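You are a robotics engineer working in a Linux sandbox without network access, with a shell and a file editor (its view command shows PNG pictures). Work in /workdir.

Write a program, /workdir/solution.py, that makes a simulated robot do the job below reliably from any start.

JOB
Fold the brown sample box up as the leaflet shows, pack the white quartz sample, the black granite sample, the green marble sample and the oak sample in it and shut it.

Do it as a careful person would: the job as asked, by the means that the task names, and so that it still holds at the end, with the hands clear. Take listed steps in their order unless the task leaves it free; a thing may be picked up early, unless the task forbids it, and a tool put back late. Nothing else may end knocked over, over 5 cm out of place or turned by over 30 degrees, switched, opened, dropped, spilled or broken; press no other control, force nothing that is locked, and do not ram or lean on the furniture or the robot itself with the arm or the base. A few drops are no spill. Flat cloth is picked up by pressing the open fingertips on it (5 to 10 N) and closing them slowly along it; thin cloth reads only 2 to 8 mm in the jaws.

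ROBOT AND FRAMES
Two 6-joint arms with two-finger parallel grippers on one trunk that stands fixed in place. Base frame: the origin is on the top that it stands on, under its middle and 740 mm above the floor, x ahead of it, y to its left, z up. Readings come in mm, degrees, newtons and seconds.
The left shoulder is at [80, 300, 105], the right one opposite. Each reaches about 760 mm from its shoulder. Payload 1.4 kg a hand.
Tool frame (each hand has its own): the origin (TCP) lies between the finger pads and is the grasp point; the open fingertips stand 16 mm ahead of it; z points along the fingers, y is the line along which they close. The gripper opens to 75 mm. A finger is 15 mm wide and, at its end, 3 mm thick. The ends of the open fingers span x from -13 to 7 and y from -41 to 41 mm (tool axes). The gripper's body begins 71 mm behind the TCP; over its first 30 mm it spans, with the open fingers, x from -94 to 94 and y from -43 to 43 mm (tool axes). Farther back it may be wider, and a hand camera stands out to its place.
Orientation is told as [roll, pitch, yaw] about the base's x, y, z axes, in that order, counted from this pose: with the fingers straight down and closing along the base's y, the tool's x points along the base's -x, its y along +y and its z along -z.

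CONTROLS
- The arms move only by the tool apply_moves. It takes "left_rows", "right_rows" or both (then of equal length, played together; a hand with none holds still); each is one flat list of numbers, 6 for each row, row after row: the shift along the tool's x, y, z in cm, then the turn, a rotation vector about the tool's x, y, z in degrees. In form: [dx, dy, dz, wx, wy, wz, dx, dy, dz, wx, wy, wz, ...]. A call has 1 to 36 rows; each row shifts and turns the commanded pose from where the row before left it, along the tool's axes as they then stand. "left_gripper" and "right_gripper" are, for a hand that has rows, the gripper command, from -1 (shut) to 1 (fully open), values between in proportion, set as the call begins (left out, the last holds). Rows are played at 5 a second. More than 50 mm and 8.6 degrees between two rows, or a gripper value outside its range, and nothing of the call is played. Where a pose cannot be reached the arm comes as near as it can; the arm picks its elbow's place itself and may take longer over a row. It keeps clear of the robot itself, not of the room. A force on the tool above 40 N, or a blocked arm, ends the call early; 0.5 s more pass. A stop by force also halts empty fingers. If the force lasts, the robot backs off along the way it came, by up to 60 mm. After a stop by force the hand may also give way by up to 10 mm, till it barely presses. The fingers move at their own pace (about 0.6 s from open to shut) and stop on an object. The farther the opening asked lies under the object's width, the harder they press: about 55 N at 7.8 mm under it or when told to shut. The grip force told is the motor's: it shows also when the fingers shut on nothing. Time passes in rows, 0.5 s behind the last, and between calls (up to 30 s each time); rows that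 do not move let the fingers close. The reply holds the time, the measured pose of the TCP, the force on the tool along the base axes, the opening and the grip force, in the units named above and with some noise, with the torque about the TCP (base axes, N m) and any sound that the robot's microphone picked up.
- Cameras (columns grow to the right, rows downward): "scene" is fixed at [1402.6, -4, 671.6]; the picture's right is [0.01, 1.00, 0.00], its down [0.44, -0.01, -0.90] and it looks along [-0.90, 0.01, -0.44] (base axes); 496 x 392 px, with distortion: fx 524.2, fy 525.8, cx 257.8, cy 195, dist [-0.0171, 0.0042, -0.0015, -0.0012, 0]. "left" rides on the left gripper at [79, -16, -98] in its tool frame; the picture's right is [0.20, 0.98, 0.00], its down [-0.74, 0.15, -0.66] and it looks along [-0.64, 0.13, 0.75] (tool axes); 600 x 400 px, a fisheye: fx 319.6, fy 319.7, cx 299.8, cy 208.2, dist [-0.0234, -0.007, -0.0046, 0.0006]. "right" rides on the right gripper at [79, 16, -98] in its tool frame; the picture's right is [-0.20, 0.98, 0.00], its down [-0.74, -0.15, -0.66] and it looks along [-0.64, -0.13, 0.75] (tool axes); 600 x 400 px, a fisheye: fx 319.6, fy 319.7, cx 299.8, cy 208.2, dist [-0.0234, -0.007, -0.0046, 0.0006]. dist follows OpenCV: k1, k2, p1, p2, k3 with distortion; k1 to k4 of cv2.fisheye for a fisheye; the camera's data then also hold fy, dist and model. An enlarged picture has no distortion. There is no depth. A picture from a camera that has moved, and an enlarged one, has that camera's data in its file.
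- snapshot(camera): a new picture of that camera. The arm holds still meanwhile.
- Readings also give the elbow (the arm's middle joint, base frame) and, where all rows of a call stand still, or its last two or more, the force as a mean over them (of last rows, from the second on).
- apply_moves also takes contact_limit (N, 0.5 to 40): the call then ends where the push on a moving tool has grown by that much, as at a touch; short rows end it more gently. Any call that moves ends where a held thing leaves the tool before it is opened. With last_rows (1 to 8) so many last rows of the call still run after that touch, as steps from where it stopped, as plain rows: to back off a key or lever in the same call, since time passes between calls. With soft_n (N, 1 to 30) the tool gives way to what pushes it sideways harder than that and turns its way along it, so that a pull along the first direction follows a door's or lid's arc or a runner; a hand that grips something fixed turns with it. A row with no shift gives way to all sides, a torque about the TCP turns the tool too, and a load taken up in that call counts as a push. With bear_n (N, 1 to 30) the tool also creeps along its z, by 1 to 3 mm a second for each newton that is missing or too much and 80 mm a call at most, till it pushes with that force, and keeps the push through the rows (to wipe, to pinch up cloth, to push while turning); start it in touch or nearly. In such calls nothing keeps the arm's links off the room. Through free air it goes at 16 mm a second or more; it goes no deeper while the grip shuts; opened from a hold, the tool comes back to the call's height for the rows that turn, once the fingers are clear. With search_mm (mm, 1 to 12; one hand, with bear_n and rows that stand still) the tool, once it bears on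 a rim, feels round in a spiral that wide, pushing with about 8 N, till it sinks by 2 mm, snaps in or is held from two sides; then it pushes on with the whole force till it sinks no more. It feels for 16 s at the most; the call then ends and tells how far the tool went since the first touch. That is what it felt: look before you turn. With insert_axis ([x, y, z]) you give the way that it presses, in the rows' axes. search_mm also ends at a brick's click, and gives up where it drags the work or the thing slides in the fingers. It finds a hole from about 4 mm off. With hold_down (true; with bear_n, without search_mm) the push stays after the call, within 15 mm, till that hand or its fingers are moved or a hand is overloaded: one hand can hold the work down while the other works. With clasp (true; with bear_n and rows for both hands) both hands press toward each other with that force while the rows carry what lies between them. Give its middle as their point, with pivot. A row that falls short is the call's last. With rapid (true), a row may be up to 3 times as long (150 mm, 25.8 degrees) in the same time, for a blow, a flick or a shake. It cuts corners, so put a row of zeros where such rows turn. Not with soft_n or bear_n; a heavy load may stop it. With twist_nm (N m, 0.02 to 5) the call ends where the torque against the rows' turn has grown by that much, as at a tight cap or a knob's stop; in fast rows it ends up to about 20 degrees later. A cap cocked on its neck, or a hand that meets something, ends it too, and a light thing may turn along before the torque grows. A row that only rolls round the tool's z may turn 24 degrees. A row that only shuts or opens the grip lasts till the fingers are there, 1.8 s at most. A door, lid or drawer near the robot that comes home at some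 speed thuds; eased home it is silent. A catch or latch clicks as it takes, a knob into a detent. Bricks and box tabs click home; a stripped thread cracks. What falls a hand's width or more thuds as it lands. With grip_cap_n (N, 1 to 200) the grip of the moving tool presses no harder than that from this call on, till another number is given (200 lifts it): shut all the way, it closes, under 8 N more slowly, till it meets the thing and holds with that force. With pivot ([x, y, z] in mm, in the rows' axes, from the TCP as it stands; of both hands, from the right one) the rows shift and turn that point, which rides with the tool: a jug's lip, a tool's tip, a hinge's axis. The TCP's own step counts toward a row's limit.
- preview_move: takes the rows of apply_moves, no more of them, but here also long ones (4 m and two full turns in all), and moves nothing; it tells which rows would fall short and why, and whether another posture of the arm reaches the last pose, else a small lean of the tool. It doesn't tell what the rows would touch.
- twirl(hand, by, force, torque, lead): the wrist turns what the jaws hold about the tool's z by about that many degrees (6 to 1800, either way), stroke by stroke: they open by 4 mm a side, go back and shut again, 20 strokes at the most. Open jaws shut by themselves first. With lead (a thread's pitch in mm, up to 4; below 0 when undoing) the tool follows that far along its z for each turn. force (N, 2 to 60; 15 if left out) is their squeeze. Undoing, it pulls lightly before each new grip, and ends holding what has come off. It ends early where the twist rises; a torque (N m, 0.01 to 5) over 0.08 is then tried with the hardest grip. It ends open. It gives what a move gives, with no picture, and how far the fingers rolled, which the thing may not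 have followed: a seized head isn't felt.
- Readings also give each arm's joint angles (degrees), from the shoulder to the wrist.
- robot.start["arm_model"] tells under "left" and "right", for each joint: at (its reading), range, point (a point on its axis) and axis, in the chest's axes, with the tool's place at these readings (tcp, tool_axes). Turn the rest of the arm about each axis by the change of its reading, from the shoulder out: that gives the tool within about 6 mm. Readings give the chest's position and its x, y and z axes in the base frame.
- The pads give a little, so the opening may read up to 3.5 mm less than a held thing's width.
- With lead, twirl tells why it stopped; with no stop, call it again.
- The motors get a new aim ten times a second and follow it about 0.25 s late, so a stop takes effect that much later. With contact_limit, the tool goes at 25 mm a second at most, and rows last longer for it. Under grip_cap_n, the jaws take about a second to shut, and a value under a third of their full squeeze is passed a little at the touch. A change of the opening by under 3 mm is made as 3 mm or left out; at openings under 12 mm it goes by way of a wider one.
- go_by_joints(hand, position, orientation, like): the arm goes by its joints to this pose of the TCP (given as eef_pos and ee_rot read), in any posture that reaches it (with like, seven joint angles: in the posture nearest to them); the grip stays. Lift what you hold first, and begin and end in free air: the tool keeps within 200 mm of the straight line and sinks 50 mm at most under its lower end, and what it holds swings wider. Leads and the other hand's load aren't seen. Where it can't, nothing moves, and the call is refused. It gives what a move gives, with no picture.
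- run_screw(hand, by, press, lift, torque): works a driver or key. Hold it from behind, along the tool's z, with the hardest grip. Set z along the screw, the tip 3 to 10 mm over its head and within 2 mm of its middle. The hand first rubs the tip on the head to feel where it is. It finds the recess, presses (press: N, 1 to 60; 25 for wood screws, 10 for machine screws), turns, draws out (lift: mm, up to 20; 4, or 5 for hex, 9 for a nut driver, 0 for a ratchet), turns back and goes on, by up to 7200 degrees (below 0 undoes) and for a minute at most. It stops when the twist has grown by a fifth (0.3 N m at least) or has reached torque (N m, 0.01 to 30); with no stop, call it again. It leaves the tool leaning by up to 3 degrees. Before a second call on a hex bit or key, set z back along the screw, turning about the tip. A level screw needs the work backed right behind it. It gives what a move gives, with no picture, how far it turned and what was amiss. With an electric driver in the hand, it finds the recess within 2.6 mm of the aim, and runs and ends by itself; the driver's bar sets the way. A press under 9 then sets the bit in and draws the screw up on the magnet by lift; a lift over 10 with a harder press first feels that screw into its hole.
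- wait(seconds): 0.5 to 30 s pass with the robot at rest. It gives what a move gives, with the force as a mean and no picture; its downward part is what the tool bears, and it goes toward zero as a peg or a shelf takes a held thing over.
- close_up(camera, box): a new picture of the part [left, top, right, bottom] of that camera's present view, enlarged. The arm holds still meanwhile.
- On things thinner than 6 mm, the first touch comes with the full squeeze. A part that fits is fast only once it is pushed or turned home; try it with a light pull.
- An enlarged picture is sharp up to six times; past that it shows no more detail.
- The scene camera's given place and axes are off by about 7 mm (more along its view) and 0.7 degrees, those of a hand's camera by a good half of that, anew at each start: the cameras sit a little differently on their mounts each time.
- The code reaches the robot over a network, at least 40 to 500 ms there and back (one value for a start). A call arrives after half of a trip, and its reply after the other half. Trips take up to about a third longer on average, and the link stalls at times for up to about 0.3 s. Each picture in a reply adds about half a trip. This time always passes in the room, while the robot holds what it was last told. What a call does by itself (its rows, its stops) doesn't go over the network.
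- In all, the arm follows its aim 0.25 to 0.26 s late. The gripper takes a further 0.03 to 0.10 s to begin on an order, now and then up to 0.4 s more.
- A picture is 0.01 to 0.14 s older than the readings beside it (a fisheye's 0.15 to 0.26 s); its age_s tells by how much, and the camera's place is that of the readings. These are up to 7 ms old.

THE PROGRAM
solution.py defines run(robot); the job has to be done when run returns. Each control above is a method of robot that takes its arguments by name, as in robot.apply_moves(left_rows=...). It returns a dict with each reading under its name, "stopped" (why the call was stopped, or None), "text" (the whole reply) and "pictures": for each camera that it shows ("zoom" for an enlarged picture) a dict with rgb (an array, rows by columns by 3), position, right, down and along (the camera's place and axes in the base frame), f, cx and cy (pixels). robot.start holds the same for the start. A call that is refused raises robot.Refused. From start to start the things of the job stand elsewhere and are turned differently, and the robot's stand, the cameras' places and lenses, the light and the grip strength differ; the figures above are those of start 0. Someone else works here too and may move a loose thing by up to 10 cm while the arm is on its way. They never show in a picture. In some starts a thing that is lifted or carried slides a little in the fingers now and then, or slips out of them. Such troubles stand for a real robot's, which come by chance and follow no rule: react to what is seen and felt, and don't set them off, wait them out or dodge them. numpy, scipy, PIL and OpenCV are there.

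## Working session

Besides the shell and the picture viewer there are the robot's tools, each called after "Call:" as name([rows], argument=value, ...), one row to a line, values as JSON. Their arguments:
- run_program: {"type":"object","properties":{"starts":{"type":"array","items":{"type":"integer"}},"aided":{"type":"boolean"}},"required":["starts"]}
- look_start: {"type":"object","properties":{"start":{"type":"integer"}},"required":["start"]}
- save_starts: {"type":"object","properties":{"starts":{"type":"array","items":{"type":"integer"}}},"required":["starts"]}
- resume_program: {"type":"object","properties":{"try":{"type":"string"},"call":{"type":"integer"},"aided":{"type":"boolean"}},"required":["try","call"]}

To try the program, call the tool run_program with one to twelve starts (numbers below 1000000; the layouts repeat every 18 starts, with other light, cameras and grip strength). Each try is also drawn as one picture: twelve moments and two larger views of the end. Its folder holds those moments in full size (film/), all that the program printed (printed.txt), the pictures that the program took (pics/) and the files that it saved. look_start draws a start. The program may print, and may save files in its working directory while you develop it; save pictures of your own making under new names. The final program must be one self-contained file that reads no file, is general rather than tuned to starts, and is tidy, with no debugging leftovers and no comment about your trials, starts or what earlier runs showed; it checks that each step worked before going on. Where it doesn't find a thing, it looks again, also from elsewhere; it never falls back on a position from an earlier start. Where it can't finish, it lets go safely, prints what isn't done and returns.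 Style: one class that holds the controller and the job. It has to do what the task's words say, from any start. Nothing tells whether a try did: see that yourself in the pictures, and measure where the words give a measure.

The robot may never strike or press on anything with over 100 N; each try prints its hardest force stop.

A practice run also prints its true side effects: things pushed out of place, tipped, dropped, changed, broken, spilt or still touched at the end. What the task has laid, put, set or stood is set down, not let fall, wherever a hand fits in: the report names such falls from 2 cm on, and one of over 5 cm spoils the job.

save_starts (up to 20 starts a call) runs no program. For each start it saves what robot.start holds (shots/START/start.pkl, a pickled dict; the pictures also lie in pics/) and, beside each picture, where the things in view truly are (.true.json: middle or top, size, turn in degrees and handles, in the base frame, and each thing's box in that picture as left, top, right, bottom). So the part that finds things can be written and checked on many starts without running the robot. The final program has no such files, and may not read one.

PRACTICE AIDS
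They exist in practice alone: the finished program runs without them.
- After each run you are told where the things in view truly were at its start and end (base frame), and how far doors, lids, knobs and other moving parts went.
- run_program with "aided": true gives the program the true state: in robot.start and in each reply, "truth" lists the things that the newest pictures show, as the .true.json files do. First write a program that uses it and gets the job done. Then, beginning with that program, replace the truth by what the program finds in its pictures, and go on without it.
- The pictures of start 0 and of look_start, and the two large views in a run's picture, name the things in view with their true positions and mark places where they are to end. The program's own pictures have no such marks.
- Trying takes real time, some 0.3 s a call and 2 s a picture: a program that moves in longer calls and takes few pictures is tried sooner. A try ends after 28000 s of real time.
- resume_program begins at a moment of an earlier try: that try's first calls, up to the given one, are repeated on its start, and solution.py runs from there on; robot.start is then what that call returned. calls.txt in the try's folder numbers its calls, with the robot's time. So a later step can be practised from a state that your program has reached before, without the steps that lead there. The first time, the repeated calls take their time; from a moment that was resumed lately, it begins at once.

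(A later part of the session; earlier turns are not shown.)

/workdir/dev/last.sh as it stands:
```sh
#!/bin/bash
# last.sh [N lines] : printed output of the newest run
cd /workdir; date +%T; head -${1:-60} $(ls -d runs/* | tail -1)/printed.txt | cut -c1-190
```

Call:
resume_program(try="067_start0", call=314, aided=true)

```text
start 0: the program ran to its end; ended at 829 s after 39 calls; force stops 0; side effects: none; picture: runs/073_start0/film.png
truly, at the start (base frame, mm): brown sample box middle [181.0, -24.0, 2.0], turned 44.0 degrees; white quartz sample middle [527.0, 187.0, 14.0], turned -154.0 degrees; brown sample box inside top [179.0, -23.0, 3.0], turned 44.0 degrees; black granite sample middle [410.0, 230.0, 14.0], turned -154.0 degrees; green marble sample middle [458.0, 147.0, 14.0], turned -146.0 degrees; oak sample middle [479.0, 270.0, 14.0], turned -153.0 degrees; blue sample tray middle [469.0, 209.0, 6.0], turned -150.0 degrees; brown sample box inner wall middle [288.0, -136.0, 2.0], turned to 0.0 degrees (shut 90.0, open 0.0); brown sample box wall top middle [269.0, -116.0, 2.0], turned to -0.0 degrees (shut 90.0, open 0.0); brown sample box front wall middle [250.0, -97.0, 2.0], turned to -0.0 degrees (shut 90.0, open 0.0); brown sample box left front ear middle [179.0, -167.0, 2.0], turned to -0.0 degrees (shut 90.0, open 0.0); brown sample box right back ear middle [183.0, 118.0, 2.0], turned to 0.0 degrees (shut 90.0, open 0.0); brown sample box right front ear middle [324.0, -28.0, 2.0], turned to -0.0 degrees (shut 90.0, open 0.0); brown sample box right side middle [253.0, 46.0, 2.0], turned to -0.0 degrees (shut 90.0, open 0.0); brown sample box right lid wing middle [107.0, 182.0, 2.0], turned to 0.0 degrees (shut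 90.0, open 0.0); brown sample box left side middle [108.0, -94.0, 2.0], turned to -0.0 degrees (shut 90.0, open 0.0)
truly, at the end (base frame, mm): brown sample box middle [312.0, 48.0, 2.0], turned 43.0 degrees; white quartz sample middle [527.0, 187.0, 14.0], turned -154.0 degrees; brown sample box inside top [311.0, 50.0, 3.0], turned 43.0 degrees; black granite sample middle [410.0, 230.0, 14.0], turned -154.0 degrees; green marble sample middle [458.0, 147.0, 14.0], turned -146.0 degrees; oak sample middle [479.0, 270.0, 14.0], turned -153.0 degrees; brown sample box wall top middle [362.0, -5.0, 51.0], turned to 69.9 degrees (shut 90.0, open 0.0); brown sample box left front ear middle [327.0, -38.0, 26.0], turned to 89.6 degrees (shut 90.0, open 0.0); brown sample box inner wall middle [360.0, -2.0, 28.0], turned to 107.9 degrees (shut 90.0, open 0.0); brown sample box front wall middle [365.0, -8.0, 26.0], turned to 89.7 degrees (shut 90.0, open 0.0); brown sample box left side middle [256.0, -4.0, 26.0], turned to 88.3 degrees (shut 90.0, open 0.0); brown sample box right front ear middle [397.0, 27.0, 26.0], turned to 89.6 degrees (shut 90.0, open 0.0); brown sample box left back ear middle [226.0, 68.0, 26.0], turned to 90.5 degrees (shut 90.0, open 0.0); brown sample box right side middle [369.0, 101.0, 26.0], turned to 88.3 degrees (shut 90.0, open 0.0); brown sample box right back ear middle [300.0, 135.0, 26.0], turned to 92.2 degrees (shut 90.0, open 0.0); brown sample box back wall middle [244.0, 122.0, 2.0], turned to 0.0 degrees (shut 90.0, open 0.0)
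truly, parts that move: brown sample box inner wall turns from 90 (shut) to 0 (open) degrees: 0 at the start, -8.4 to 110.6 on the way, 107.9 at the end; brown sample box wall top turns from 90 (shut) to 0 (open) degrees: -0 at the start, -0 to 104.9 on the way, 69.9 at the end; brown sample box front wall turns from 90 (shut) to 0 (open) degrees: -0 at the start, -0 to 90 on the way, 89.7 at the end; brown sample box left front ear turns from 90 (shut) to 0 (open) degrees: -0 at the start, -0 to 115.9 on the way, 89.6 at the end; brown sample box right back ear turns from 90 (shut) to 0 (open) degrees: 0 at the start, 0 to 92.3 on the way, 92.2 at the end; brown sample box right front ear turns from 90 (shut) to 0 (open) degrees: -0 at the start, -0 to 111.5 on the way, 89.6 at the end; brown sample box right side turns from 90 (shut) to 0 (open) degrees: -0 at the start, -0 to 91 on the way, 88.3 at the end; brown sample box right lid wing turns from 90 (shut) to 0 (open) degrees: 0 at the start, 0 to 0 on the way, 0 at the end
-1,-17 | | box 4,-2,1
[323 777s]    -12,-149,76 e0,-2,1 F0,0,-0 op52 H0,-1,-16 | | box 4,-2,1
[324 779s]    -11,-125,75 e1,-3,-0 F-0,0,0 op52 H0,-1,-17 | WT=60 | box 4,-2,1
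[325 780s]    -11,-108,77 e1,0,-2 F0,1,1 op52 H0,-2,-16 | FW=59 WT=63 RS=78 RFE=80 | box 4,-2,1
[326 782s]    -12,-88,76 e0,0,-2 F0,1,0 op52 H0,-1,-16 | FW=69 WT=69 RFE=83 | box 4,-2,1
[327 784s]    -11,-69,68 e1,-2,0 F-0,1,-2 op52 H0,-2,-16 | FW=83 IW=4 LFE=97 RFE=101 | box 4,-2,1
[328 786s]    -11,-64,55 e1,-3,1 F0,0,-5 op52 H-0,-0,-15 | FW=86 WT=82 IW=8 LS=86 LFE=103 RS=86 RFE=104 | box 4,-2,1
[329 787s]    -11,-65,43 e1,-4,-0 F0,0,-5 op52 H0,-0,-15 | WT=94 IW=11 LS=92 LFE=99 RS=90 RFE=89 | box 4,-2,1
[330 788s]    -11,-66,42 e1,-2,7 F0,-0,-8 op52 H0,-1,-17 | IW=14 | box 4,-2,1
[331 790s]    -11,-64,39 e1,-0,9 F0,-0,-10 op46 H0,-1,-16 | WT=92 IW=19 | box 4,-2,1
[332 791s]    -11,-63,38 e1,3,12 F1,-1,-12 op39 H0,-1,-16 | WT=89 IW=24 LFE=97 | box 4,-2,1
[333 792s]    -11,-67,34 e1,0,12 F0,0,-8 op24 H0,-1,-16 | FW=89 WT=98 IW=37 LFE=90 | box 4,-2,1
[334 794s]    -11,-72,33 e1,1,11 F0,-0,-8 op15 H0,-1,-16 | IW=62 | box 4,-2,1
[335 796s]    -11,-67,15 e1,0,5 F0,-0,-4 op23 H0,-1,-16 | | box 4,-2,1
[336 798s]    -11,-69,15 e1,2,7 F0,-0,-3 op20 H0,-1,-16 | WT=90 IW=71 LS=89 | box 4,-2,1
[337 800s]    -12,-70,16 e0,3,8 F0,-1,-3 op15 H0,-1,-16 | WT=75 IW=95 | box 4,-2,1
[338 801s]    -11,-73,16 e1,0,8 F0,-0,-3 op8 H0,-2,-17 | WT=70 IW=111 | box 4,-2,1
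[339 803s]    -11,-73,16 e1,0,8 F0,-0,-3 op8 H0,-1,-16 | | box 4,-2,1
[340 804s]    -11,-73,15 e1,-0,11 F1,0,-10 op8 H0,-1,-16 | | box 4,-2,1
[341 806s]    -11,-73,13 e1,-2,5 F0,0,-2 op16 H0,-1,-16 | | box 4,-2,1
[342 808s]    -11,-65,8 e1,-1,0 F0,0,-0 op30 H0,-1,-16 | | box 4,-2,1
[343 810s]    -11,-65,79 e1,-1,-1 F0,0,0 op30 H0,-1,-16 | IW=108 | box 5,-2,1
[344 811s]    0,-72,79 e0,0,-1 F0,-0,0 op0 H0,-1,-16 | | box 5,-2,1
[345 813s]    1,-72,53 e1,-0,5 F-0,0,-2 op0 H0,-1,-16 | | box 5,-2,1
[346 814s]    2,-73,52 e2,-1,4 F0,0,-7 op0 H0,-1,-16 | | box 5,-2,1
[347 816s]    2,-73,51 e2,-1,3 F0,0,-13 op0 H0,-1,-16 | | box 5,-2,1
[348 817s]    2,-72,50 e2,-0,2 F1,0,-19 op0 H0,-1,-16 | | box 5,-2,1
[349 819s]    1,-73,93 e1,-1,0 F0,0,-0 op0 H0,-1,-16 | | box 5,-2,1
[353 827s] track at 312,48,43 err -3,-3,-1 s0.53/375 r0.46/257 WT 85/70
[353 827s] measure True 2 s0.53/362 r0.46/275 FW 93 IW 105
[353 827s] inspect at 312,48,43 err -3,-3,-1 s0.53/362 r0.46/275 FW 93/90 WT 84/70 IW 105/108
[353 827s] STEP fold the back wall up cpu 6
[353 827s] END cpu 6
```

```bash
cd /workdir && dev/last.sh 22
```

```text
08:40:19
[314 757s] STEP lock the front wall cpu 0
[314 757s] DO lock the front wall  right (1,) room 21 hold 0,25,2 z-0,-62,-79 up-44,44
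[317 762s] track at 310,51,43 err -3,-4,-1 s0.61/349 l0.54/211
[321 772s] track at 311,49,43 err -4,-2,-1 s0.47/287 r0.53/103
[322 776s]    -12,-150,108 e0,-3,-2 F-0,0,1 op52 H0,-1,-17 | | box 4,-2,1
[323 777s]    -12,-149,76 e0,-2,1 F0,0,-0 op52 H0,-1,-16 | | box 4,-2,1
[324 779s]    -11,-125,75 e1,-3,-0 F-0,0,0 op52 H0,-1,-17 | WT=60 | box 4,-2,1
[325 780s]    -11,-108,77 e1,0,-2 F0,1,1 op52 H0,-2,-16 | FW=59 WT=63 RS=78 RFE=80 | box 4,-2,1
[326 782s]    -12,-88,76 e0,0,-2 F0,1,0 op52 H0,-1,-16 | FW=69 WT=69 RFE=83 | box 4,-2,1
[327 784s]    -11,-69,68 e1,-2,0 F-0,1,-2 op52 H0,-2,-16 | FW=83 IW=4 LFE=97 RFE=101 | box 4,-2,1
[328 786s]    -11,-64,55 e1,-3,1 F0,0,-5 op52 H-0,-0,-15 | FW=86 WT=82 IW=8 LS=86 LFE=103 RS=86 RFE=104 | box 4,-2,1
[329 787s]    -11,-65,43 e1,-4,-0 F0,0,-5 op52 H0,-0,-15 | WT=94 IW=11 LS=92 LFE=99 RS=90 RFE=89 | box 4,-2,1
[330 788s]    -11,-66,42 e1,-2,7 F0,-0,-8 op52 H0,-1,-17 | IW=14 | box 4,-2,1
[331 790s]    -11,-64,39 e1,-0,9 F0,-0,-10 op46 H0,-1,-16 | WT=92 IW=19 | box 4,-2,1
[332 791s]    -11,-63,38 e1,3,12 F1,-1,-12 op39 H0,-1,-16 | WT=89 IW=24 LFE=97 | box 4,-2,1
[333 792s]    -11,-67,34 e1,0,12 F0,0,-8 op24 H0,-1,-16 | FW=89 WT=98 IW=37 LFE=90 | box 4,-2,1
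[334 794s]    -11,-72,33 e1,1,11 F0,-0,-8 op15 H0,-1,-16 | IW=62 | box 4,-2,1
[335 796s]    -11,-67,15 e1,0,5 F0,-0,-4 op23 H0,-1,-16 | | box 4,-2,1
[336 798s]    -11,-69,15 e1,2,7 F0,-0,-3 op20 H0,-1,-16 | WT=90 IW=71 LS=89 | box 4,-2,1
[337 800s]    -12,-70,16 e0,3,8 F0,-1,-3 op15 H0,-1,-16 | WT=75 IW=95 | box 4,-2,1
[338 801s]    -11,-73,16 e1,0,8 F0,-0,-3 op8 H0,-2,-17 | WT=70 IW=111 | box 4,-2,1
[339 803s]    -11,-73,16 e1,0,8 F0,-0,-3 op8 H0,-1,-16 | | box 4,-2,1
```

```bash
cd /workdir; wc -l src/*.py dev/*.py | tail -70; cat dev/mk.sh dev/res.sh; cat dev/z.py
```

```text
     9 dev/e17.py
     3 dev/e18.py
     4 dev/e19.py
    22 dev/e2.py
    10 dev/e20.py
    27 dev/e21.py
    25 dev/e22.py
    32 dev/e23.py
    13 dev/e24.py
     3 dev/e25.py
     9 dev/e26.py
    60 dev/e27.py
    52 dev/e28.py
    56 dev/e29.py
    24 dev/e3.py
    54 dev/e30.py
    25 dev/e31.py
    47 dev/e32.py
    23 dev/e33.py
    52 dev/e34.py
    33 dev/e35.py
     4 dev/e36.py
    18 dev/e4.py
    22 dev/e5.py
    24 dev/e6.py
    21 dev/e7.py
    13 dev/e8.py
    27 dev/e9.py
     6 dev/fake.py
    19 dev/fing.py
    15 dev/kin.py
    97 dev/lib.py
    13 dev/logs.py
    37 dev/mock.py
    50 dev/mosaic.py
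    57 dev/off.py
    37 dev/p1.py
    60 dev/p2.py
    75 dev/p3.py
    42 dev/p4.py
    30 dev/p5.py
    41 dev/s1.py
    14 dev/sheet.py
    14 dev/t_arm.py
    25 dev/t_arm2.py
    19 dev/t_chain.py
    58 dev/t_col.py
    47 dev/t_col0.py
    14 dev/t_col1.py
     8 dev/t_col2.py
     5 dev/t_feas.py
     9 dev/t_feas2.py
    18 dev/t_fit.py
    23 dev/t_g.py
    14 dev/t_k.py
    12 dev/t_map.py
    16 dev/t_tip.py
     8 dev/t_tip2.py
    24 dev/t_v.py
    26 dev/t_w.py
    16 dev/t_w2.py
    15 dev/t_why.py
    18 dev/top.py
    28 dev/util.py
   106 dev/vis.py
    59 dev/xp.py
   164 dev/y.py
    94 dev/z.py
    10 dev/zm.py
  4264 total
#!/bin/bash
cd /workdir/dev; cat ../src/[a-x]_*.py "$@" > ../solution.py; python3 -m py_compile ../solution.py
#!/bin/bash
# res.sh RUNGLOB STATECALL[:CALL] files...
cd /workdir/dev; run=$(ls -d ../runs/$1* | tail -1); n=${2%%:*}; c=${2##*:}; shift; shift
cat ../src/[a-x]_*.py z.py "$@" > ../solution.py; echo "NCALL=$c" >> ../solution.py; echo "STATE='$(cat $run/state_$n.txt)'" >> ../solution.py; python3 -m py_compile ../solution.py; basename $run

# ---- development only
import pickle,zlib,base64,time,traceback,os
STATE=None; OVERRIDE=True; VERBOSE=True; STOP_AT=None; TRIES=2; MOVES=6; MOCK=False; FRESH=False; STAY=False
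np.set_printoptions(precision=1,suppress=True,linewidth=220)
def AB(k): return ''.join(w[0] for w in k.split()).upper() if k not in('lid','lid flap') else k[-4:].strip()
def FM(v): return ','.join(f'{x:.0f}' for x in v)
class Z(BoxPacker):
    def __init__(s,robot):
        BoxPacker.__init__(s,robot); s.things={}; s.ncall=0; s.log=[]; s.tag='start'; s.fresh={}; s.resumed=False; s.shown={}
        if STATE:
            st=pickle.loads(zlib.decompress(base64.b64decode(STATE))); s.__dict__.update(st); s.resumed=True; s.ncall=NCALL; s.fresh={}
            s.aim={h:Aim(*a) for h,a in s.aim.items()}; s.lenses={k:Shot(*v) for k,v in s.lenses.items()}
            for k in ('to_thing','to_tall','to_void'): setattr(s,k,getattr(s,k).astype(float))
        s.truth(robot.start); s.cpu=time.process_time()
    def say(s,*a): print(f"[{s.ncall} {s.reading['time_s']:.0f}s]",*a)
    def truth(s,r):
        t=r.get('truth')
        for x in (t['things'] if isinstance(t, dict) else t or []):
            k=x['name'].replace('brown sample box', '').strip() or 'box'; s.things[k]=x; s.fresh[k]=s.ncall
    def call(s,control,**k):
        r=BoxPacker.call(s,control,**k); s.ncall+=1; s.truth(r)
        if r.get('stopped'): s.say('STOPPED',r['stopped'])
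        if 'short by' in r['text']: s.say([l for l in r['text'].split('\n') if 'short' in l])
        for l in r['text'].split('\n'):
            if l.startswith('heard'): s.say(l)
        if r.get('pictures'):
            s.log.append(dict(n=s.ncall,tag=s.tag,camera=k['camera'],reading={k:v for k,v in s.reading.items() if k not in('pictures','truth','text')},things=dict(s.things),fresh=dict(s.fresh),
                 state=s.state(),doubts=s.doubts.astype(np.float32),mount=dict(s.mount),samples=dict(s.samples),packed=list(s.packed)))
        return r
    def true_place(s):
        b=s.things.get('box'); return np.array([*b['centre'][:2],b['yaw']],float) if b else s.place
    def true_angles(s): return {k:s.things[k]['now'] if k in s.things else s.angles[k] for k in CREASES}
    def follow(s,shots):
        if MOCK: return [Fit(50,.5,200,s.state(),None) for _ in shots]
        fits=BoxPacker.follow(s,shots); s.lastfits=' '.join(f'{q.camera[0]}{f.match:.2f}/{f.shown:.0f}' for q,f in zip(shots,fits)); return fits
    def compare(s,tag,creases=CREASES):
        if 'box' not in s.things: return s.say(tag,FM(s.place),getattr(s,'lastfits',''),*[f'{AB(k)} {s.angles[k]:.0f}' for k in creases if creases is not CREASES])
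        if MOCK: return
        B,o=frame_of(s.place); e=shift_to(s.place,s.true_place()); T=s.true_angles(); bad=[k for k in CREASES if abs(T[k]-s.angles[k])>10]
        s.say(tag,'at',FM(s.true_place()),'err',FM(e),getattr(s,'lastfits',''),*[f"{AB(k)} {s.angles[k]:.0f}/{T[k]:.0f}" for k in CREASES if k in bad or creases is not CREASES and k in creases])
        if OVERRIDE and s.fresh.get('box',-9)>=s.ncall-3:
            if length(e*[1,1,2])>22: s.say('OVERRIDE place'); s.place=s.true_place(); s.doubt(PLACE,(4,4,2))
            if tag=='inspect':
                if [k for k in bad if k in creases]: s.say('OVERRIDE angles')
                s.angles={**s.angles,**{k:T[k] for k in bad}}
    def track(s,shots): BoxPacker.track(s,shots); s.compare('track')
    def measure(s,creases,shots):
        if MOCK: return True
        r=BoxPacker.measure(s,creases,shots); s.say('measure',r,len(shots),s.lastfits,*[f'{AB(k)} {s.angles[k]:.0f}' for k in creases]); return r
    def inspect(s,creases):
        s.tag='after '+s.tag.replace('after ',''); BoxPacker.inspect(s,creases); s.compare('inspect',creases)
    def get_ready(s):
        if s.resumed and FRESH:
            s.sent={h:s.read(h) for h in HANDS}; s.aim={h:Aim(*s.pose(h),s.jaws(h)) for h in HANDS}
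            for h in HANDS: s.resync(h)
            s.snap('scene'); s.place=s.true_place(); s.angles=s.true_angles(); s.doubt(PLACE,(5,5,2)); s.inspect([])
        if s.resumed: s.tries=[]; return
        BoxPacker.get_ready(s); s.compare('found'); s.say('mount',*s.mount.values(),'offs',*s.offset.values())
        s.say(*[f"{k} {FM(v)}"+(f" e{FM(v[:2]-s.things[k+' sample']['centre'][:2])}" if k+' sample' in s.things else '') for k,v in s.samples.items()])
    def find_place(s,plans):
        t=time.process_time(); g=BoxPacker.find_place(s,plans); s.say('goal',FM(g),f'{time.process_time()-t:.0f}s'); return g
    def make_room(s,plan):
        if not STAY: BoxPacker.make_room(s,plan)
    def carry_out(s,plan):
        c=s.choose(plan,s.place); s.tag=plan.step.words; s.moves=getattr(s,'moves',0)+1
        if s.moves>MOVES: raise SystemExit
        s.say('DO',plan.step.words,FM(plan.step.script.args[0]) if 'move' in s.tag else '',c.hand,c.style,f'room {c.room:.0f}',f'hold {FM(c.hold.tip[-1])} z{FM(100*c.hold.axes[-1][:,2])} up{FM(100*c.hold.axes[-1][2,:2])}' if c.hold else '')
        BoxPacker.carry_out(s,plan)
    def work(s,*a,**k):
        BoxPacker.work(s,*a,**k)
        if s.rehearsal is None and VERBOSE and not MOCK: s.rep()
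    def rep(s):
        B,o=frame_of(s.place); h=s.worker; T=s.true_angles() if 'box' in s.things else {}
        ch={k:v for k,v in T.items() if abs(v-s.shown.get(k,0))>2}; s.shown.update(ch); e=shift_to(s.true_place(),s.place); e[:2]=(e*[1,1,0]@B)[:2]
        s.say('  ',f"{FM((s.pose(h)[0]-o)@B)} e{FM((s.pose(h)[0]-s.aim[h].tip)@B)} F{FM(s.felt(h)@B)} op{s.jaws(h):.0f}",f"H{FM(s.felt(OTHER[h])@B)}" if s.holding else '','|',*[f'{AB(k)}={v:.0f}' for k,v in ch.items()],'| box',FM(e))
    def save(s):
        d={k:v for k,v in s.__dict__.items() if k not in('robot','reading','log','cpu','tries')}
        d['aim']={h:tuple(a) for h,a in s.aim.items()}; d['lenses']={k:tuple(v._replace(edges=None,soft=None,picture={a:b for a,b in v.picture.items() if a!='rgb'})) for k,v in s.lenses.items()}
        for k in ('to_thing','to_tall','to_void'): d[k]=d[k].round().astype(np.int16)
        d['holding']=None
        open(f'state_{s.ncall}.txt','w').write(base64.b64encode(zlib.compress(pickle.dumps(d))).decode()); pickle.dump(s.log,open('log.pkl','wb'))
    def attempt(s,plan):
        s.save(); s.say('STEP',plan.step.words,f'cpu {time.process_time()-s.cpu:.0f}')
        if STOP_AT and STOP_AT in plan.step.words: raise SystemExit
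        s.tries=getattr(s,'tries',[])+[plan.step.words]; s.moves=0
        if s.tries.count(plan.step.words)>TRIES: raise SystemExit
        BoxPacker.attempt(s,plan)
def run(robot):
    d=Z(robot)
    try: d.run()
    except SystemExit: pass
    except Exception: traceback.print_exc(file=__import__('sys').stdout)
    d.save(); d.say('END',f'cpu {time.process_time()-d.cpu:.0f}')
```

```bash
cd /workdir; cat src/a_geometry.py src/b_box.py
```

```text
"""Folds a flat mailer box as its leaflet shows, packs four samples in it and shuts it.

Lengths are in mm, angles in degrees, forces in N. Points are in the base frame unless they are said
to be in the box's frame: origin in the middle of its floor, X to its right, Y toward its lid.
"""
import re
from collections import Counter, namedtuple
from contextlib import suppress
from functools import partial
from itertools import islice, product

import cv2
import numpy as np
from scipy import ndimage, optimize
from scipy.spatial.transform import Rotation

# ------------------------------------------------------------------------------------ geometry

EX, EY, UP = np.eye(3)
ZERO = np.zeros(3)
DOWN = np.diag([-1., 1., -1.])


def cos_sin(degrees):
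    return np.cos(np.radians(degrees)), np.sin(np.radians(degrees))


def wrap(degrees):
    return (degrees + 180) % 360 - 180


def length(vectors):
    return np.sqrt(dot(vectors, vectors))


def dot(a, b):
    return np.einsum('...i,...i', a, b)


def toward(azimuth):
    c, s = cos_sin(azimuth)
    return np.stack([c, s, 0 * c], -1)


def azimuth_of(vector):
    return np.degrees(np.arctan2(vector[..., 1], vector[..., 0]))


def turn_by(vectors):
    if np.ndim(vectors) == 1:
        return cv2.Rodrigues(np.radians(vectors))[0]
    return Rotation.from_rotvec(np.radians(vectors).reshape(-1, 3)).as_matrix().reshape(*vectors.shape, 3)


def turn_of(axes):
    return np.degrees(Rotation.from_matrix(axes).as_rotvec())


def tool(heading, lean=0., lean_to=0.):
    """Axes of a hand that points down, its camera behind `heading`, its wrist leant toward `lean_to`."""
    return turn_by(lean * toward(lean_to + 90)) @ turn_by(heading * UP) @ DOWN


def fingers(along, edge):
    """Axes of a hand whose fingers point `along`, with their straight edge toward `edge`."""
    x = edge - along * (edge @ along)
    x = x / length(x)
    return np.stack([x, np.cross(along, x), along], 1)


# ------------------------------------------------------------------------------------ the arms

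HANDS = ('left', 'right')
OTHER = {'left': 'right', 'right': 'left'}
SIDE = {'left': 1, 'right': -1}
FOOT = {hand: np.array([60., 300. * SIDE[hand], 105.]) for hand in HANDS}
LOW = np.array([-148., -88., 2., -88., -88., -118.])
HIGH = np.array([148., 118., 175., 88., 88., 118.])
STIFFNESS = np.array([80., 80., 80., 10., 10., 10.])          # N m / rad
UPPER_ARM, FOREARM, FOREARM_BEND, WRIST_LINK = 264., 252.24, 13.76, 74.
TIP = np.array([-3., 0., 16.])                                # the fingertips' middle, from the TCP
WRIST_TO_TIP = np.array([44., 0., 166.3]) + TIP


def links(hand, joints):
    """Origins [..., 5, 3] and axes [..., 5, 3, 3] of foot, upper arm, forearm, wrist and fingertips."""
    swing, q2, q3, q4, q5, q6 = np.moveaxis(joints, -1, 0)
    out, side = toward(swing), toward(swing + 90)

    def pitched(angle):
        c, s = cos_sin(angle[..., None])
        return np.stack([c * out - s * UP, side, s * out + c * UP], -1)

    foot, upper, fore, wrist = map(pitched, (0 * q2, q2, q2 + q3 - FOREARM_BEND, q2 + q3 + q4))
    (c5, s5), (c6, s6) = cos_sin(q5[..., None]), cos_sin(q6[..., None])
    across = c5 * side - s5 * wrist[..., 2]
    tip = np.stack([c6 * wrist[..., 0] + s6 * across, c6 * across - s6 * wrist[..., 0],
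                    c5 * wrist[..., 2] + s5 * side], -1)
    steps = [FOOT[hand] + 0 * out, 20 * out, UPPER_ARM * upper[..., 2],
             FOREARM * fore[..., 2] + WRIST_LINK * wrist[..., 2], tip @ WRIST_TO_TIP]
    return np.cumsum(np.stack(steps, -2), -2), np.stack([foot, upper, fore, wrist, tip], -3)


def forward(hand, joints):
    origins, axes = links(hand, joints)
    return origins[..., 4, :], axes[..., 4, :, :]


def inverse(hand, tip, axes):
    """Joint angles for a pose of the fingertips; not a number where it lies beyond the arm's length."""
    wrist = tip - axes @ WRIST_TO_TIP - FOOT[hand]
    swing = azimuth_of(wrist)
    out, side, x, z = toward(swing), toward(swing + 90), axes[..., 0], axes[..., 2]
    pitch = np.degrees(np.arctan2(dot(z, out), z[..., 2]))
    pitch = (pitch + 45) % 360 - 45
    c, s = cos_sin(pitch)
    far, high = dot(wrist, out) - WRIST_LINK * s - 20, wrist[..., 2] - WRIST_LINK * c
    cosine = (far ** 2 + high ** 2 - UPPER_ARM ** 2 - FOREARM ** 2) / (2 * UPPER_ARM * FOREARM)
    bend = np.arccos(np.where(abs(cosine) <= 1, cosine, np.nan))
    q2 = np.degrees(np.arctan2(far, high) - np.arctan2(FOREARM * np.sin(bend), UPPER_ARM + FOREARM * np.cos(bend)))
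    q3 = np.degrees(bend) + FOREARM_BEND
    level = c[..., None] * out - s[..., None] * UP
    q5 = np.degrees(np.arcsin(np.clip(dot(z, side), -1, 1)))
    q6 = np.degrees(np.arctan2(dot(np.cross(level, x), z), dot(level, x)))
    return np.stack([swing, q2, q3, pitch - q2 - q3, q5, q6], -1)


def joints_for(hand, aim):
    """Joint angles for aims. Where its wrist would bend too far, a hand leans toward its foot: more so high up."""
    joints = inverse(hand, aim.tip, aim.axes)
    lean = np.clip(1.3 * np.nan_to_num(joints[..., 3] - 82), 0, np.interp(aim.tip[..., 2], [45, 75], [2, 15]))
    return inverse(hand, aim.tip, turn_by(lean[..., None] * toward(joints[..., 0] - 90)) @ aim.axes)


def spare(joints):
    """How far the joints are from their limits."""
    return np.nan_to_num(np.minimum(joints - LOW, HIGH - joints), nan=-99.).min(-1)


def levers(hand, joints):
    """Joint torques (N m) for each newton of push at the fingertips, and for each N m of twist."""
    origins, axes = links(hand, joints)
    points = origins[..., [0, 1, 2, 3, 3, 3], :]
    points[..., 3, :] -= WRIST_LINK * axes[..., 3, :, 2]
    side = axes[..., 0, :, 1]
    about = np.stack([axes[..., 0, :, 2], side, side, side, -axes[..., 3, :, 0], axes[..., 4, :, 2]], -2)
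    return np.cross(about, origins[..., 4:, :] - points) / 1000, about


def bent(hand, joints, push, twist):
    """The joint angles to ask for, so that the soft arm stands at `joints` while it pushes and twists."""
    per_push, per_twist = levers(hand, joints)
    return joints + np.degrees((dot(per_push, push[..., None, :]) + dot(per_twist, twist[..., None, :])) / STIFFNESS)


# An arm's bulk as balls: link, middle in that link's axes, radius. The fingers' balls come last.
BULK = np.array(
    [(0, 0, 0, z, 56) for z in (-65, 0)]
    + [(1, 0, 0, z, 42) for z in (60, 115, 170, 220, 264)]
    + [(2, -55 + 55 * t, 0, 25 + 227 * t, 37) for t in np.linspace(0, .85, 6)]
    + [(3, 0, 0, -74, 48)] + [(3, x, 0, 0, 42) for x in (-65, -25, 15)]
    + [(4, -41, 0, -145, 33)] + [(4, x, y, -102, 24) for x in (-72, -41, -10) for y in (-22, 22)]
    + [(4, 40, -8, -110, 17), (4, 82, -16, -116, 19)]
    + [(4, x, y * (r - 5), z, r) for x, z, r in ((0, -6, 6), (0, -28, 9), (0, -56, 12), (-25, -30, 9), (-52, -58, 12))
       for y in (-1, 1)], float)
RADII = BULK[:, 4]
FIRST_FOREARM, FIRST_WRIST, FIRST_HAND, FIRST_FINGER = 7, 13, 17, len(BULK) - 10
TABLE_WEIGHT = np.where(np.arange(len(BULK)) < FIRST_FINGER, 1, 3)      # fingers have to come close to the table
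TABLE_GRACE = np.where(BULK[:, 3] == -6, 99, 0)
POLE_RADIUS, POLE_FOOT_RADIUS, POLE_FOOT_HEIGHT = 28., 50., 95.


def hand_balls(hand, tip, axes, jaws):
    """Middles [..., ball, 3] of the balls that make up a hand."""
    local = BULK[FIRST_HAND:, 1:4] * [1, SIDE[hand], 1]
    apart = np.sign(local * EY) * (np.arange(FIRST_HAND, len(BULK)) >= FIRST_FINGER)[:, None] / 2
    return tip[..., None, :] + (local + apart * np.asarray(jaws)[..., None, None]) @ np.swapaxes(axes, -1, -2)


def balls(hand, joints, jaws):
    """Middles [..., ball, 3] of the balls that make up an arm."""
    origins, axes = links(hand, np.nan_to_num(joints))
    parts = [origins[..., link, None, :] + BULK[BULK[:, 0] == link, 1:4] @ np.swapaxes(axes[..., link, :, :], -1, -2)
             for link in range(4)]
    return np.concatenate(parts + [hand_balls(hand, origins[..., 4, :], axes[..., 4, :, :], jaws)], -2)


def gap_between(a, radii_a, b, radii_b):
    """The least gap between two sets of balls."""
    square = dot(a, a)[..., :, None] + dot(b, b)[..., None, :] - 2 * a @ np.swapaxes(b, -1, -2)
    return (np.sqrt(np.maximum(square, 0)) - radii_a[:, None] - radii_b).min((-1, -2))


def gap_between_arms(a, b):
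    return gap_between(a[..., FIRST_FOREARM:, :], RADII[FIRST_FOREARM:], b[..., FIRST_FOREARM:, :], RADII[FIRST_FOREARM:])


def gap_to_robot(middles):
    """An arm's least gap to the camera pole and to its own foot and upper arm."""
    rest, radii = middles[..., 2:, :], RADII[2:]
    out = length(rest[..., :2])
    pole = np.minimum(out - POLE_RADIUS, np.maximum(out - POLE_FOOT_RADIUS, rest[..., 2] - POLE_FOOT_HEIGHT)) - radii
    own = gap_between(middles[..., FIRST_HAND:, :], RADII[FIRST_HAND:], middles[..., :FIRST_FOREARM, :], RADII[:FIRST_FOREARM])
    return np.minimum(pole.min(-1), own - 12)


def gap_to_table(middles):
    return ((middles[..., 2] - RADII) * TABLE_WEIGHT + TABLE_GRACE)[..., 2:].min(-1)


# ------------------------------------------------------------------------------------ the box

CARD = 3.
HALF, WALL = 76.5, 48.                  # the floor's half width between creases; the walls' height
EAR_CREASE, TOP_CREASE, INNER_CREASE = 73.2, -124.5, -131.2
LID_CREASE, FLAP_CREASE, WING_CREASE = 124.5, 267.7, 71.8
FRONT_END, TAB_END, FLAP_END = -175.5, -178.7, 307.
NAME, END = {-1: 'left', 1: 'right'}, {-1: 'front', 1: 'back'}
Panel = namedtuple('Panel', 'parent crease outward outline')


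def mirrored(half):
    return half + [(-x, y) for x, y in reversed(half)]


def flat_panels():
    """Each panel of the flat blank: what it hangs on, a point of that crease, its way outward, its outline."""
    panels = {
        'floor': Panel(None, None, None, mirrored([(HALF, -HALF), (HALF, HALF)])),
        'front wall': Panel('floor', (0, -HALF), -EY, mirrored([(75.5, TOP_CREASE), (75.5, -HALF)])),
        'wall top': Panel('front wall', (0, TOP_CREASE), -EY, mirrored([(72.5, INNER_CREASE), (72.5, TOP_CREASE)])),
        'inner wall': Panel('wall top', (0, INNER_CREASE), -EY, mirrored([
            (26, FRONT_END), (26, TAB_END), (58, TAB_END), (58, FRONT_END), (71.7, FRONT_END), (71.7, INNER_CREASE)])),
        'back wall': Panel('floor', (0, HALF), EY, mirrored([(75.5, HALF), (75.5, LID_CREASE)])),
        'lid': Panel('back wall', (0, LID_CREASE), EY, mirrored([(WING_CREASE, LID_CREASE), (WING_CREASE, FLAP_CREASE)])),
        'lid flap': Panel('lid', (0, FLAP_CREASE), EY, mirrored([(66, FLAP_CREASE), (55, FLAP_END)]))}
    for sign, name in NAME.items():
        def outline(*points):
            return [(sign * x, y) for x, y in points[::sign]]

        side = f'{name} side'
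        panels[side] = Panel('floor', (sign * HALF, 0), sign * EX, outline(
            (HALF, -EAR_CREASE), (124.3, -EAR_CREASE), (124.3, EAR_CREASE), (HALF, EAR_CREASE)))
        panels[f'{name} front ear'] = Panel(side, (0, -EAR_CREASE), -EY, outline(
            (78.5, -131.7), (111, -131.7), (122.4, -113), (122.4, -EAR_CREASE), (78.5, -EAR_CREASE)))
        panels[f'{name} back ear'] = Panel(side, (0, EAR_CREASE), EY, outline(
            (78.5, EAR_CREASE), (122.4, EAR_CREASE), (122.4, 110), (113, 129.3), (78.5, 129.3)))
        panels[f'{name} lid wing'] = Panel('lid', (sign * WING_CREASE, 0), sign * EX, outline(
            (WING_CREASE, 131.5), (84, 134), (101, 152), (111, 176), (111, 245), (WING_CREASE, 259)))
    return panels


PANELS = flat_panels()
CREASES = [name for name in PANELS if name != 'floor']
LOCKED = {'front wall': (90, 82), 'wall top': (86, -9), 'inner wall': (94, 60),
          **{f'{name} {part}': (90, -9) for name in NAME.values() for part in ('side', 'front ear')}}


def folded(angles):
    """For each panel the turn and the shift that take it from the flat blank to its place in the box's frame."""
    places = {'floor': (np.eye(3), ZERO)}
    for name in CREASES:
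        panel = PANELS[name]
        point = np.array([*panel.crease, CARD / 2])
        turn = turn_by(angles[name] * np.array([panel.outward[1], -panel.outward[0], 0]))
        axes, shift = places[panel.parent]
        places[name] = axes @ turn, axes @ (point - turn @ point) + shift
    return places


def card_points(angles):
    """Points spread over the card: where they lie on the flat blank, and where they are in the box's frame."""
    flat, places = [], folded(angles)
    for name, panel in PANELS.items():
        corners = np.array([(x, y, CARD / 2) for x, y in panel.outline])
        flat.append(np.vstack([corners, (corners + np.roll(corners, 1, 0)) / 2, corners.mean(0)]))
    return np.vstack(flat), np.vstack([points @ places[name][0].T + places[name][1] for name, points in zip(PANELS, flat)])


def on_lid(back, lid):
    """For these angles of the back wall and the lid: the middle of the lid's crease, and the ways along and into it."""
    c, s = cos_sin(back)
    origin = np.array([0, HALF + WALL * c, CARD / 2 + WALL * s])
    c, s = cos_sin(back + lid)
    return origin, np.array([0, c, s]), np.array([0, -s, c])


def gap_to_box(middles, radii, angles, names=PANELS):
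    """The least gap between balls, given in the box's frame, and these panels."""
    places, gaps = folded(angles), []
    for name in names:
        axes, shift = places[name]
        outline = np.array(PANELS[name].outline)
        flat = (middles - shift) @ axes
        beyond = flat - np.clip(flat, [*outline.min(0), 0], [*outline.max(0), CARD])
        gaps.append((length(beyond) - radii).min(-1))
    return np.min(gaps, 0)


# A pose of the fingertips, with the force and the torque (N m) that they exert and the opening of the jaws.
Aim = namedtuple('Aim', 'tip axes jaws push twist', defaults=[0., ZERO, ZERO])


def raised(aim, by):
    return Aim(aim.tip + by * UP, aim.axes, aim.jaws)


def drawn_back(aim, by):
    return Aim(aim.tip - by * aim.axes[:, 2], aim.axes, aim.jaws)


def by_finger(point, axes, jaws, finger, push=ZERO):
    """The aim that puts the pad of one finger (1 or -1 along the tool's y) on a point."""
    lever = axes[:, 1] * finger * jaws / 2
    return Aim(point - lever, axes, jaws, push, np.cross(lever, push) / 1000)


def across(point, outward, flip):
    """Makes aims for jaws that close across a crease, by the place of one finger's pad (1: the outer finger)."""
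    azimuth = azimuth_of(outward)

    def aim(far, high, jaws, lean=0., push=(0, 0), finger=1):
        return by_finger(point + far * outward + high * UP, tool(azimuth + 90 * flip, lean, azimuth), jaws,
                         -flip * finger, push[0] * outward + push[1] * UP)
    return aim


def swept(at, radius, angle, lean, along, lift):
    """The aim of a pad on the edge of a strip at this angle, that pushes along the strip and lifts it."""
    c, s = cos_sin(angle)
    return at(radius * c + 1.5 * s, (radius + 2) * s * (1 - .1 * s ** 2), 40, lean, (-along * c - lift * s, lift * c - along * s))


def on_front(way, lean, jaws=0., tilt=0.):
    """The grip on the locked front wall, with the box tipped back by `tilt`."""
    turn, hinge = turn_by(-tilt * EX), HALF * EY
    return Aim(hinge + turn @ (np.array([15 * way, -73, 22]) - hinge), turn @ tool(90 + 90 * way, lean, 90 - 90 * way), jaws)


def behind_lid(heading, back, lid, far=105., off=2., push=ZERO):
    """The aim of a finger on the lid's outside."""
    origin, along, inward = on_lid(back, lid)
    return Aim(origin + far * along - off * inward, tool(heading, np.interp(back + lid, [100, 160], [36, 25]), 90), 0., push)


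def stacked(aims):
    return Aim(*(np.array(field, float) for field in zip(*aims)))


def picked(aims, index):
    return Aim(*(field[index] for field in aims))


def carried(aim, axes, origin):
    """Aims that are given in a frame, told in the frame outside."""
    def turned(vectors):
        return dot(axes, vectors[..., None, :])

    return Aim(turned(aim.tip) + origin, axes @ aim.axes, aim.jaws, turned(aim.push), turned(aim.twist))


def frame_of(place):
    """Axes and origin of a thing that stands at (x, y, yaw), or of a stack of them."""
    place = np.asarray(place, float)
    x = toward(place[..., 2])
    return np.stack([x, toward(place[..., 2] + 90), UP + 0 * x], -1), place * [1, 1, 0]


def shift_to(place, start):
    shift = np.asarray(place) - start
    shift[..., 2] = wrap(shift[..., 2])
    return shift


def apart(places, place):
    """How far the box's walls have to go between places."""
    return length(shift_to(places, place) * [1, 1, 2.])


def bulk(hand, aim):
    """How far an aim is from the joints' limits, and the arm's balls, as it stands and as it is asked to."""
    joints = joints_for(hand, aim)
    asked = bent(hand, np.nan_to_num(joints), aim.push, aim.twist)
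    return np.minimum(spare(joints), spare(asked)), balls(hand, joints, aim.jaws), balls(hand, asked, aim.jaws)


def clear_of_box(aims, angles):
    """The least gap between the box and either hand at these aims, leaving out the very fingertips."""
    kept = BULK[FIRST_HAND:, 3] != -6
    return np.min([gap_to_box(hand_balls(hand, aims.tip, aims.axes, aims.jaws)[..., kept, :], RADII[FIRST_HAND:][kept], angles)
                   for hand in HANDS], 0)


def presses(points, force, angles):
    """Ways [way, aim] for a hand to hold the card down at one of these points."""
    aims = [Aim(np.array([*point, 2.]), tool(heading, lean, to), 0., -force * UP) for point in points
            for heading in range(0, 360, 45) for lean in (12, 26, 38) for to in range(0, 360, 45)]
    ways = stacked([stacked([raised(aim, 90), raised(aim, 8), raised(aim, -2), aim]) for aim in aims])
    return picked(ways, clear_of_box(ways, angles)[:, -1] > 4)


def lid_lifts(angles):
    """Ways [way, aim] for a finger to get behind the lid and to bring it over till it stands ajar."""
    back, lid = angles['back wall'], min(angles['lid'], 60)
    approach = ((185, 5), (160, 22), (135, 14)) if back + lid < 50 else ((135, 45), (130, 25), (125, 14))
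    return stacked([stacked(
        [behind_lid(heading, back, lid, far, off) for far, off in approach]
        + [behind_lid(heading, back + t * (90 - back), lid, 130 - 12 * t, 10 - 8 * t) for t in np.linspace(.2, 1, 5)]
        + [behind_lid(heading, 90, angle, push=-UP * angle / 70) for angle in np.linspace(lid, 70, 7)[1:]]) for heading in (0, 180)])


def bearing(hold, push):
    """A hold that also bears against the other hand's push, as far as its own pressure lets it."""
    return hold._replace(push=hold.push + push * [1, 1, 0] * hold.push[..., 2:] / 25)


def drawn_in(hand, outward):
    """A hand held high and near its foot, swung outward by this angle."""
    azimuth = SIDE[hand] * outward
    return Aim(FOOT[hand] * [1, 1, 0] + 235 * toward(azimuth) + 235 * UP, tool(azimuth, 24, azimuth + 180), 75.)


REST = {hand: drawn_in(hand, 25) for hand in HANDS}

# ------------------------------------------------------------------------------------ the samples

SAMPLE, SAMPLE_HEIGHT, TRAY_FLOOR, GRIP_HEIGHT = 45., 20., 4., 6.
SLOTS = {'white quartz': (-30, 32), 'black granite': (30, 32), 'green marble': (-30, -26), 'oak': (30, -26)}
PICK_LEANS = (-12, 0, 12, 24)

# ------------------------------------------------------------------------------------ the table

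LEAST, ENOUGH, AMPLE = 3., 14., 40.                           # room to make do with, to plan with, of no more use
CELL = 10.
CELLS = np.stack(np.meshgrid(np.arange(-300, 901, CELL), np.arange(-800, 801, CELL), 0., indexing='ij'), -1)[:, :, 0]
LOW_THINGS, TALL_THINGS = 30., 280.                           # how high they are taken to be
MOUNTS = np.array([(0, 0, POLE_FOOT_RADIUS)] + [(60, side * y, radius) for side in (1, -1) for y, radius in ((300, 56), (225, 45))])
PLACES = np.stack(np.meshgrid(np.arange(140, 501, 20.), np.arange(-300, 301, 20.), np.arange(-180, 180, 10.), indexing='ij'), -1)


def distances_to(cells):
    """For each cell of the table's map, how far it is from the marked cells; below zero within them."""
    if not cells.any():
        return np.full(cells.shape, 999.)
    return CELL * (ndimage.distance_transform_edt(~cells) - ndimage.distance_transform_edt(cells) + cells - .5)


def looked_up(field, points):
    index = ((points[..., :2] - CELLS[0, 0, :2]) / CELL + .5).astype(int)
    return field[index[..., 0].clip(0, field.shape[0] - 1), index[..., 1].clip(0, field.shape[1] - 1)]


# A step of the job: the manoeuvre, its styles for each hand, the ways to hold the box for it (from the box's angles),
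# the angles that it should leave with the least that will do, and up to which Y the card must be clear of the robot.
Step = namedtuple('Step', 'words script styles holds result clear_to sample', defaults=[999., None])
Plan = namedtuple('Plan', 'step angles aims holds')
Choice = namedtuple('Choice', 'room hand style aims hold')


def is_done(step, angles):
    return all(angles[name] >= least for name, (_, least) in step.result.items())


def after(step, angles):
    return {**angles, **{name: angle for name, (angle, _) in step.result.items()}}
```

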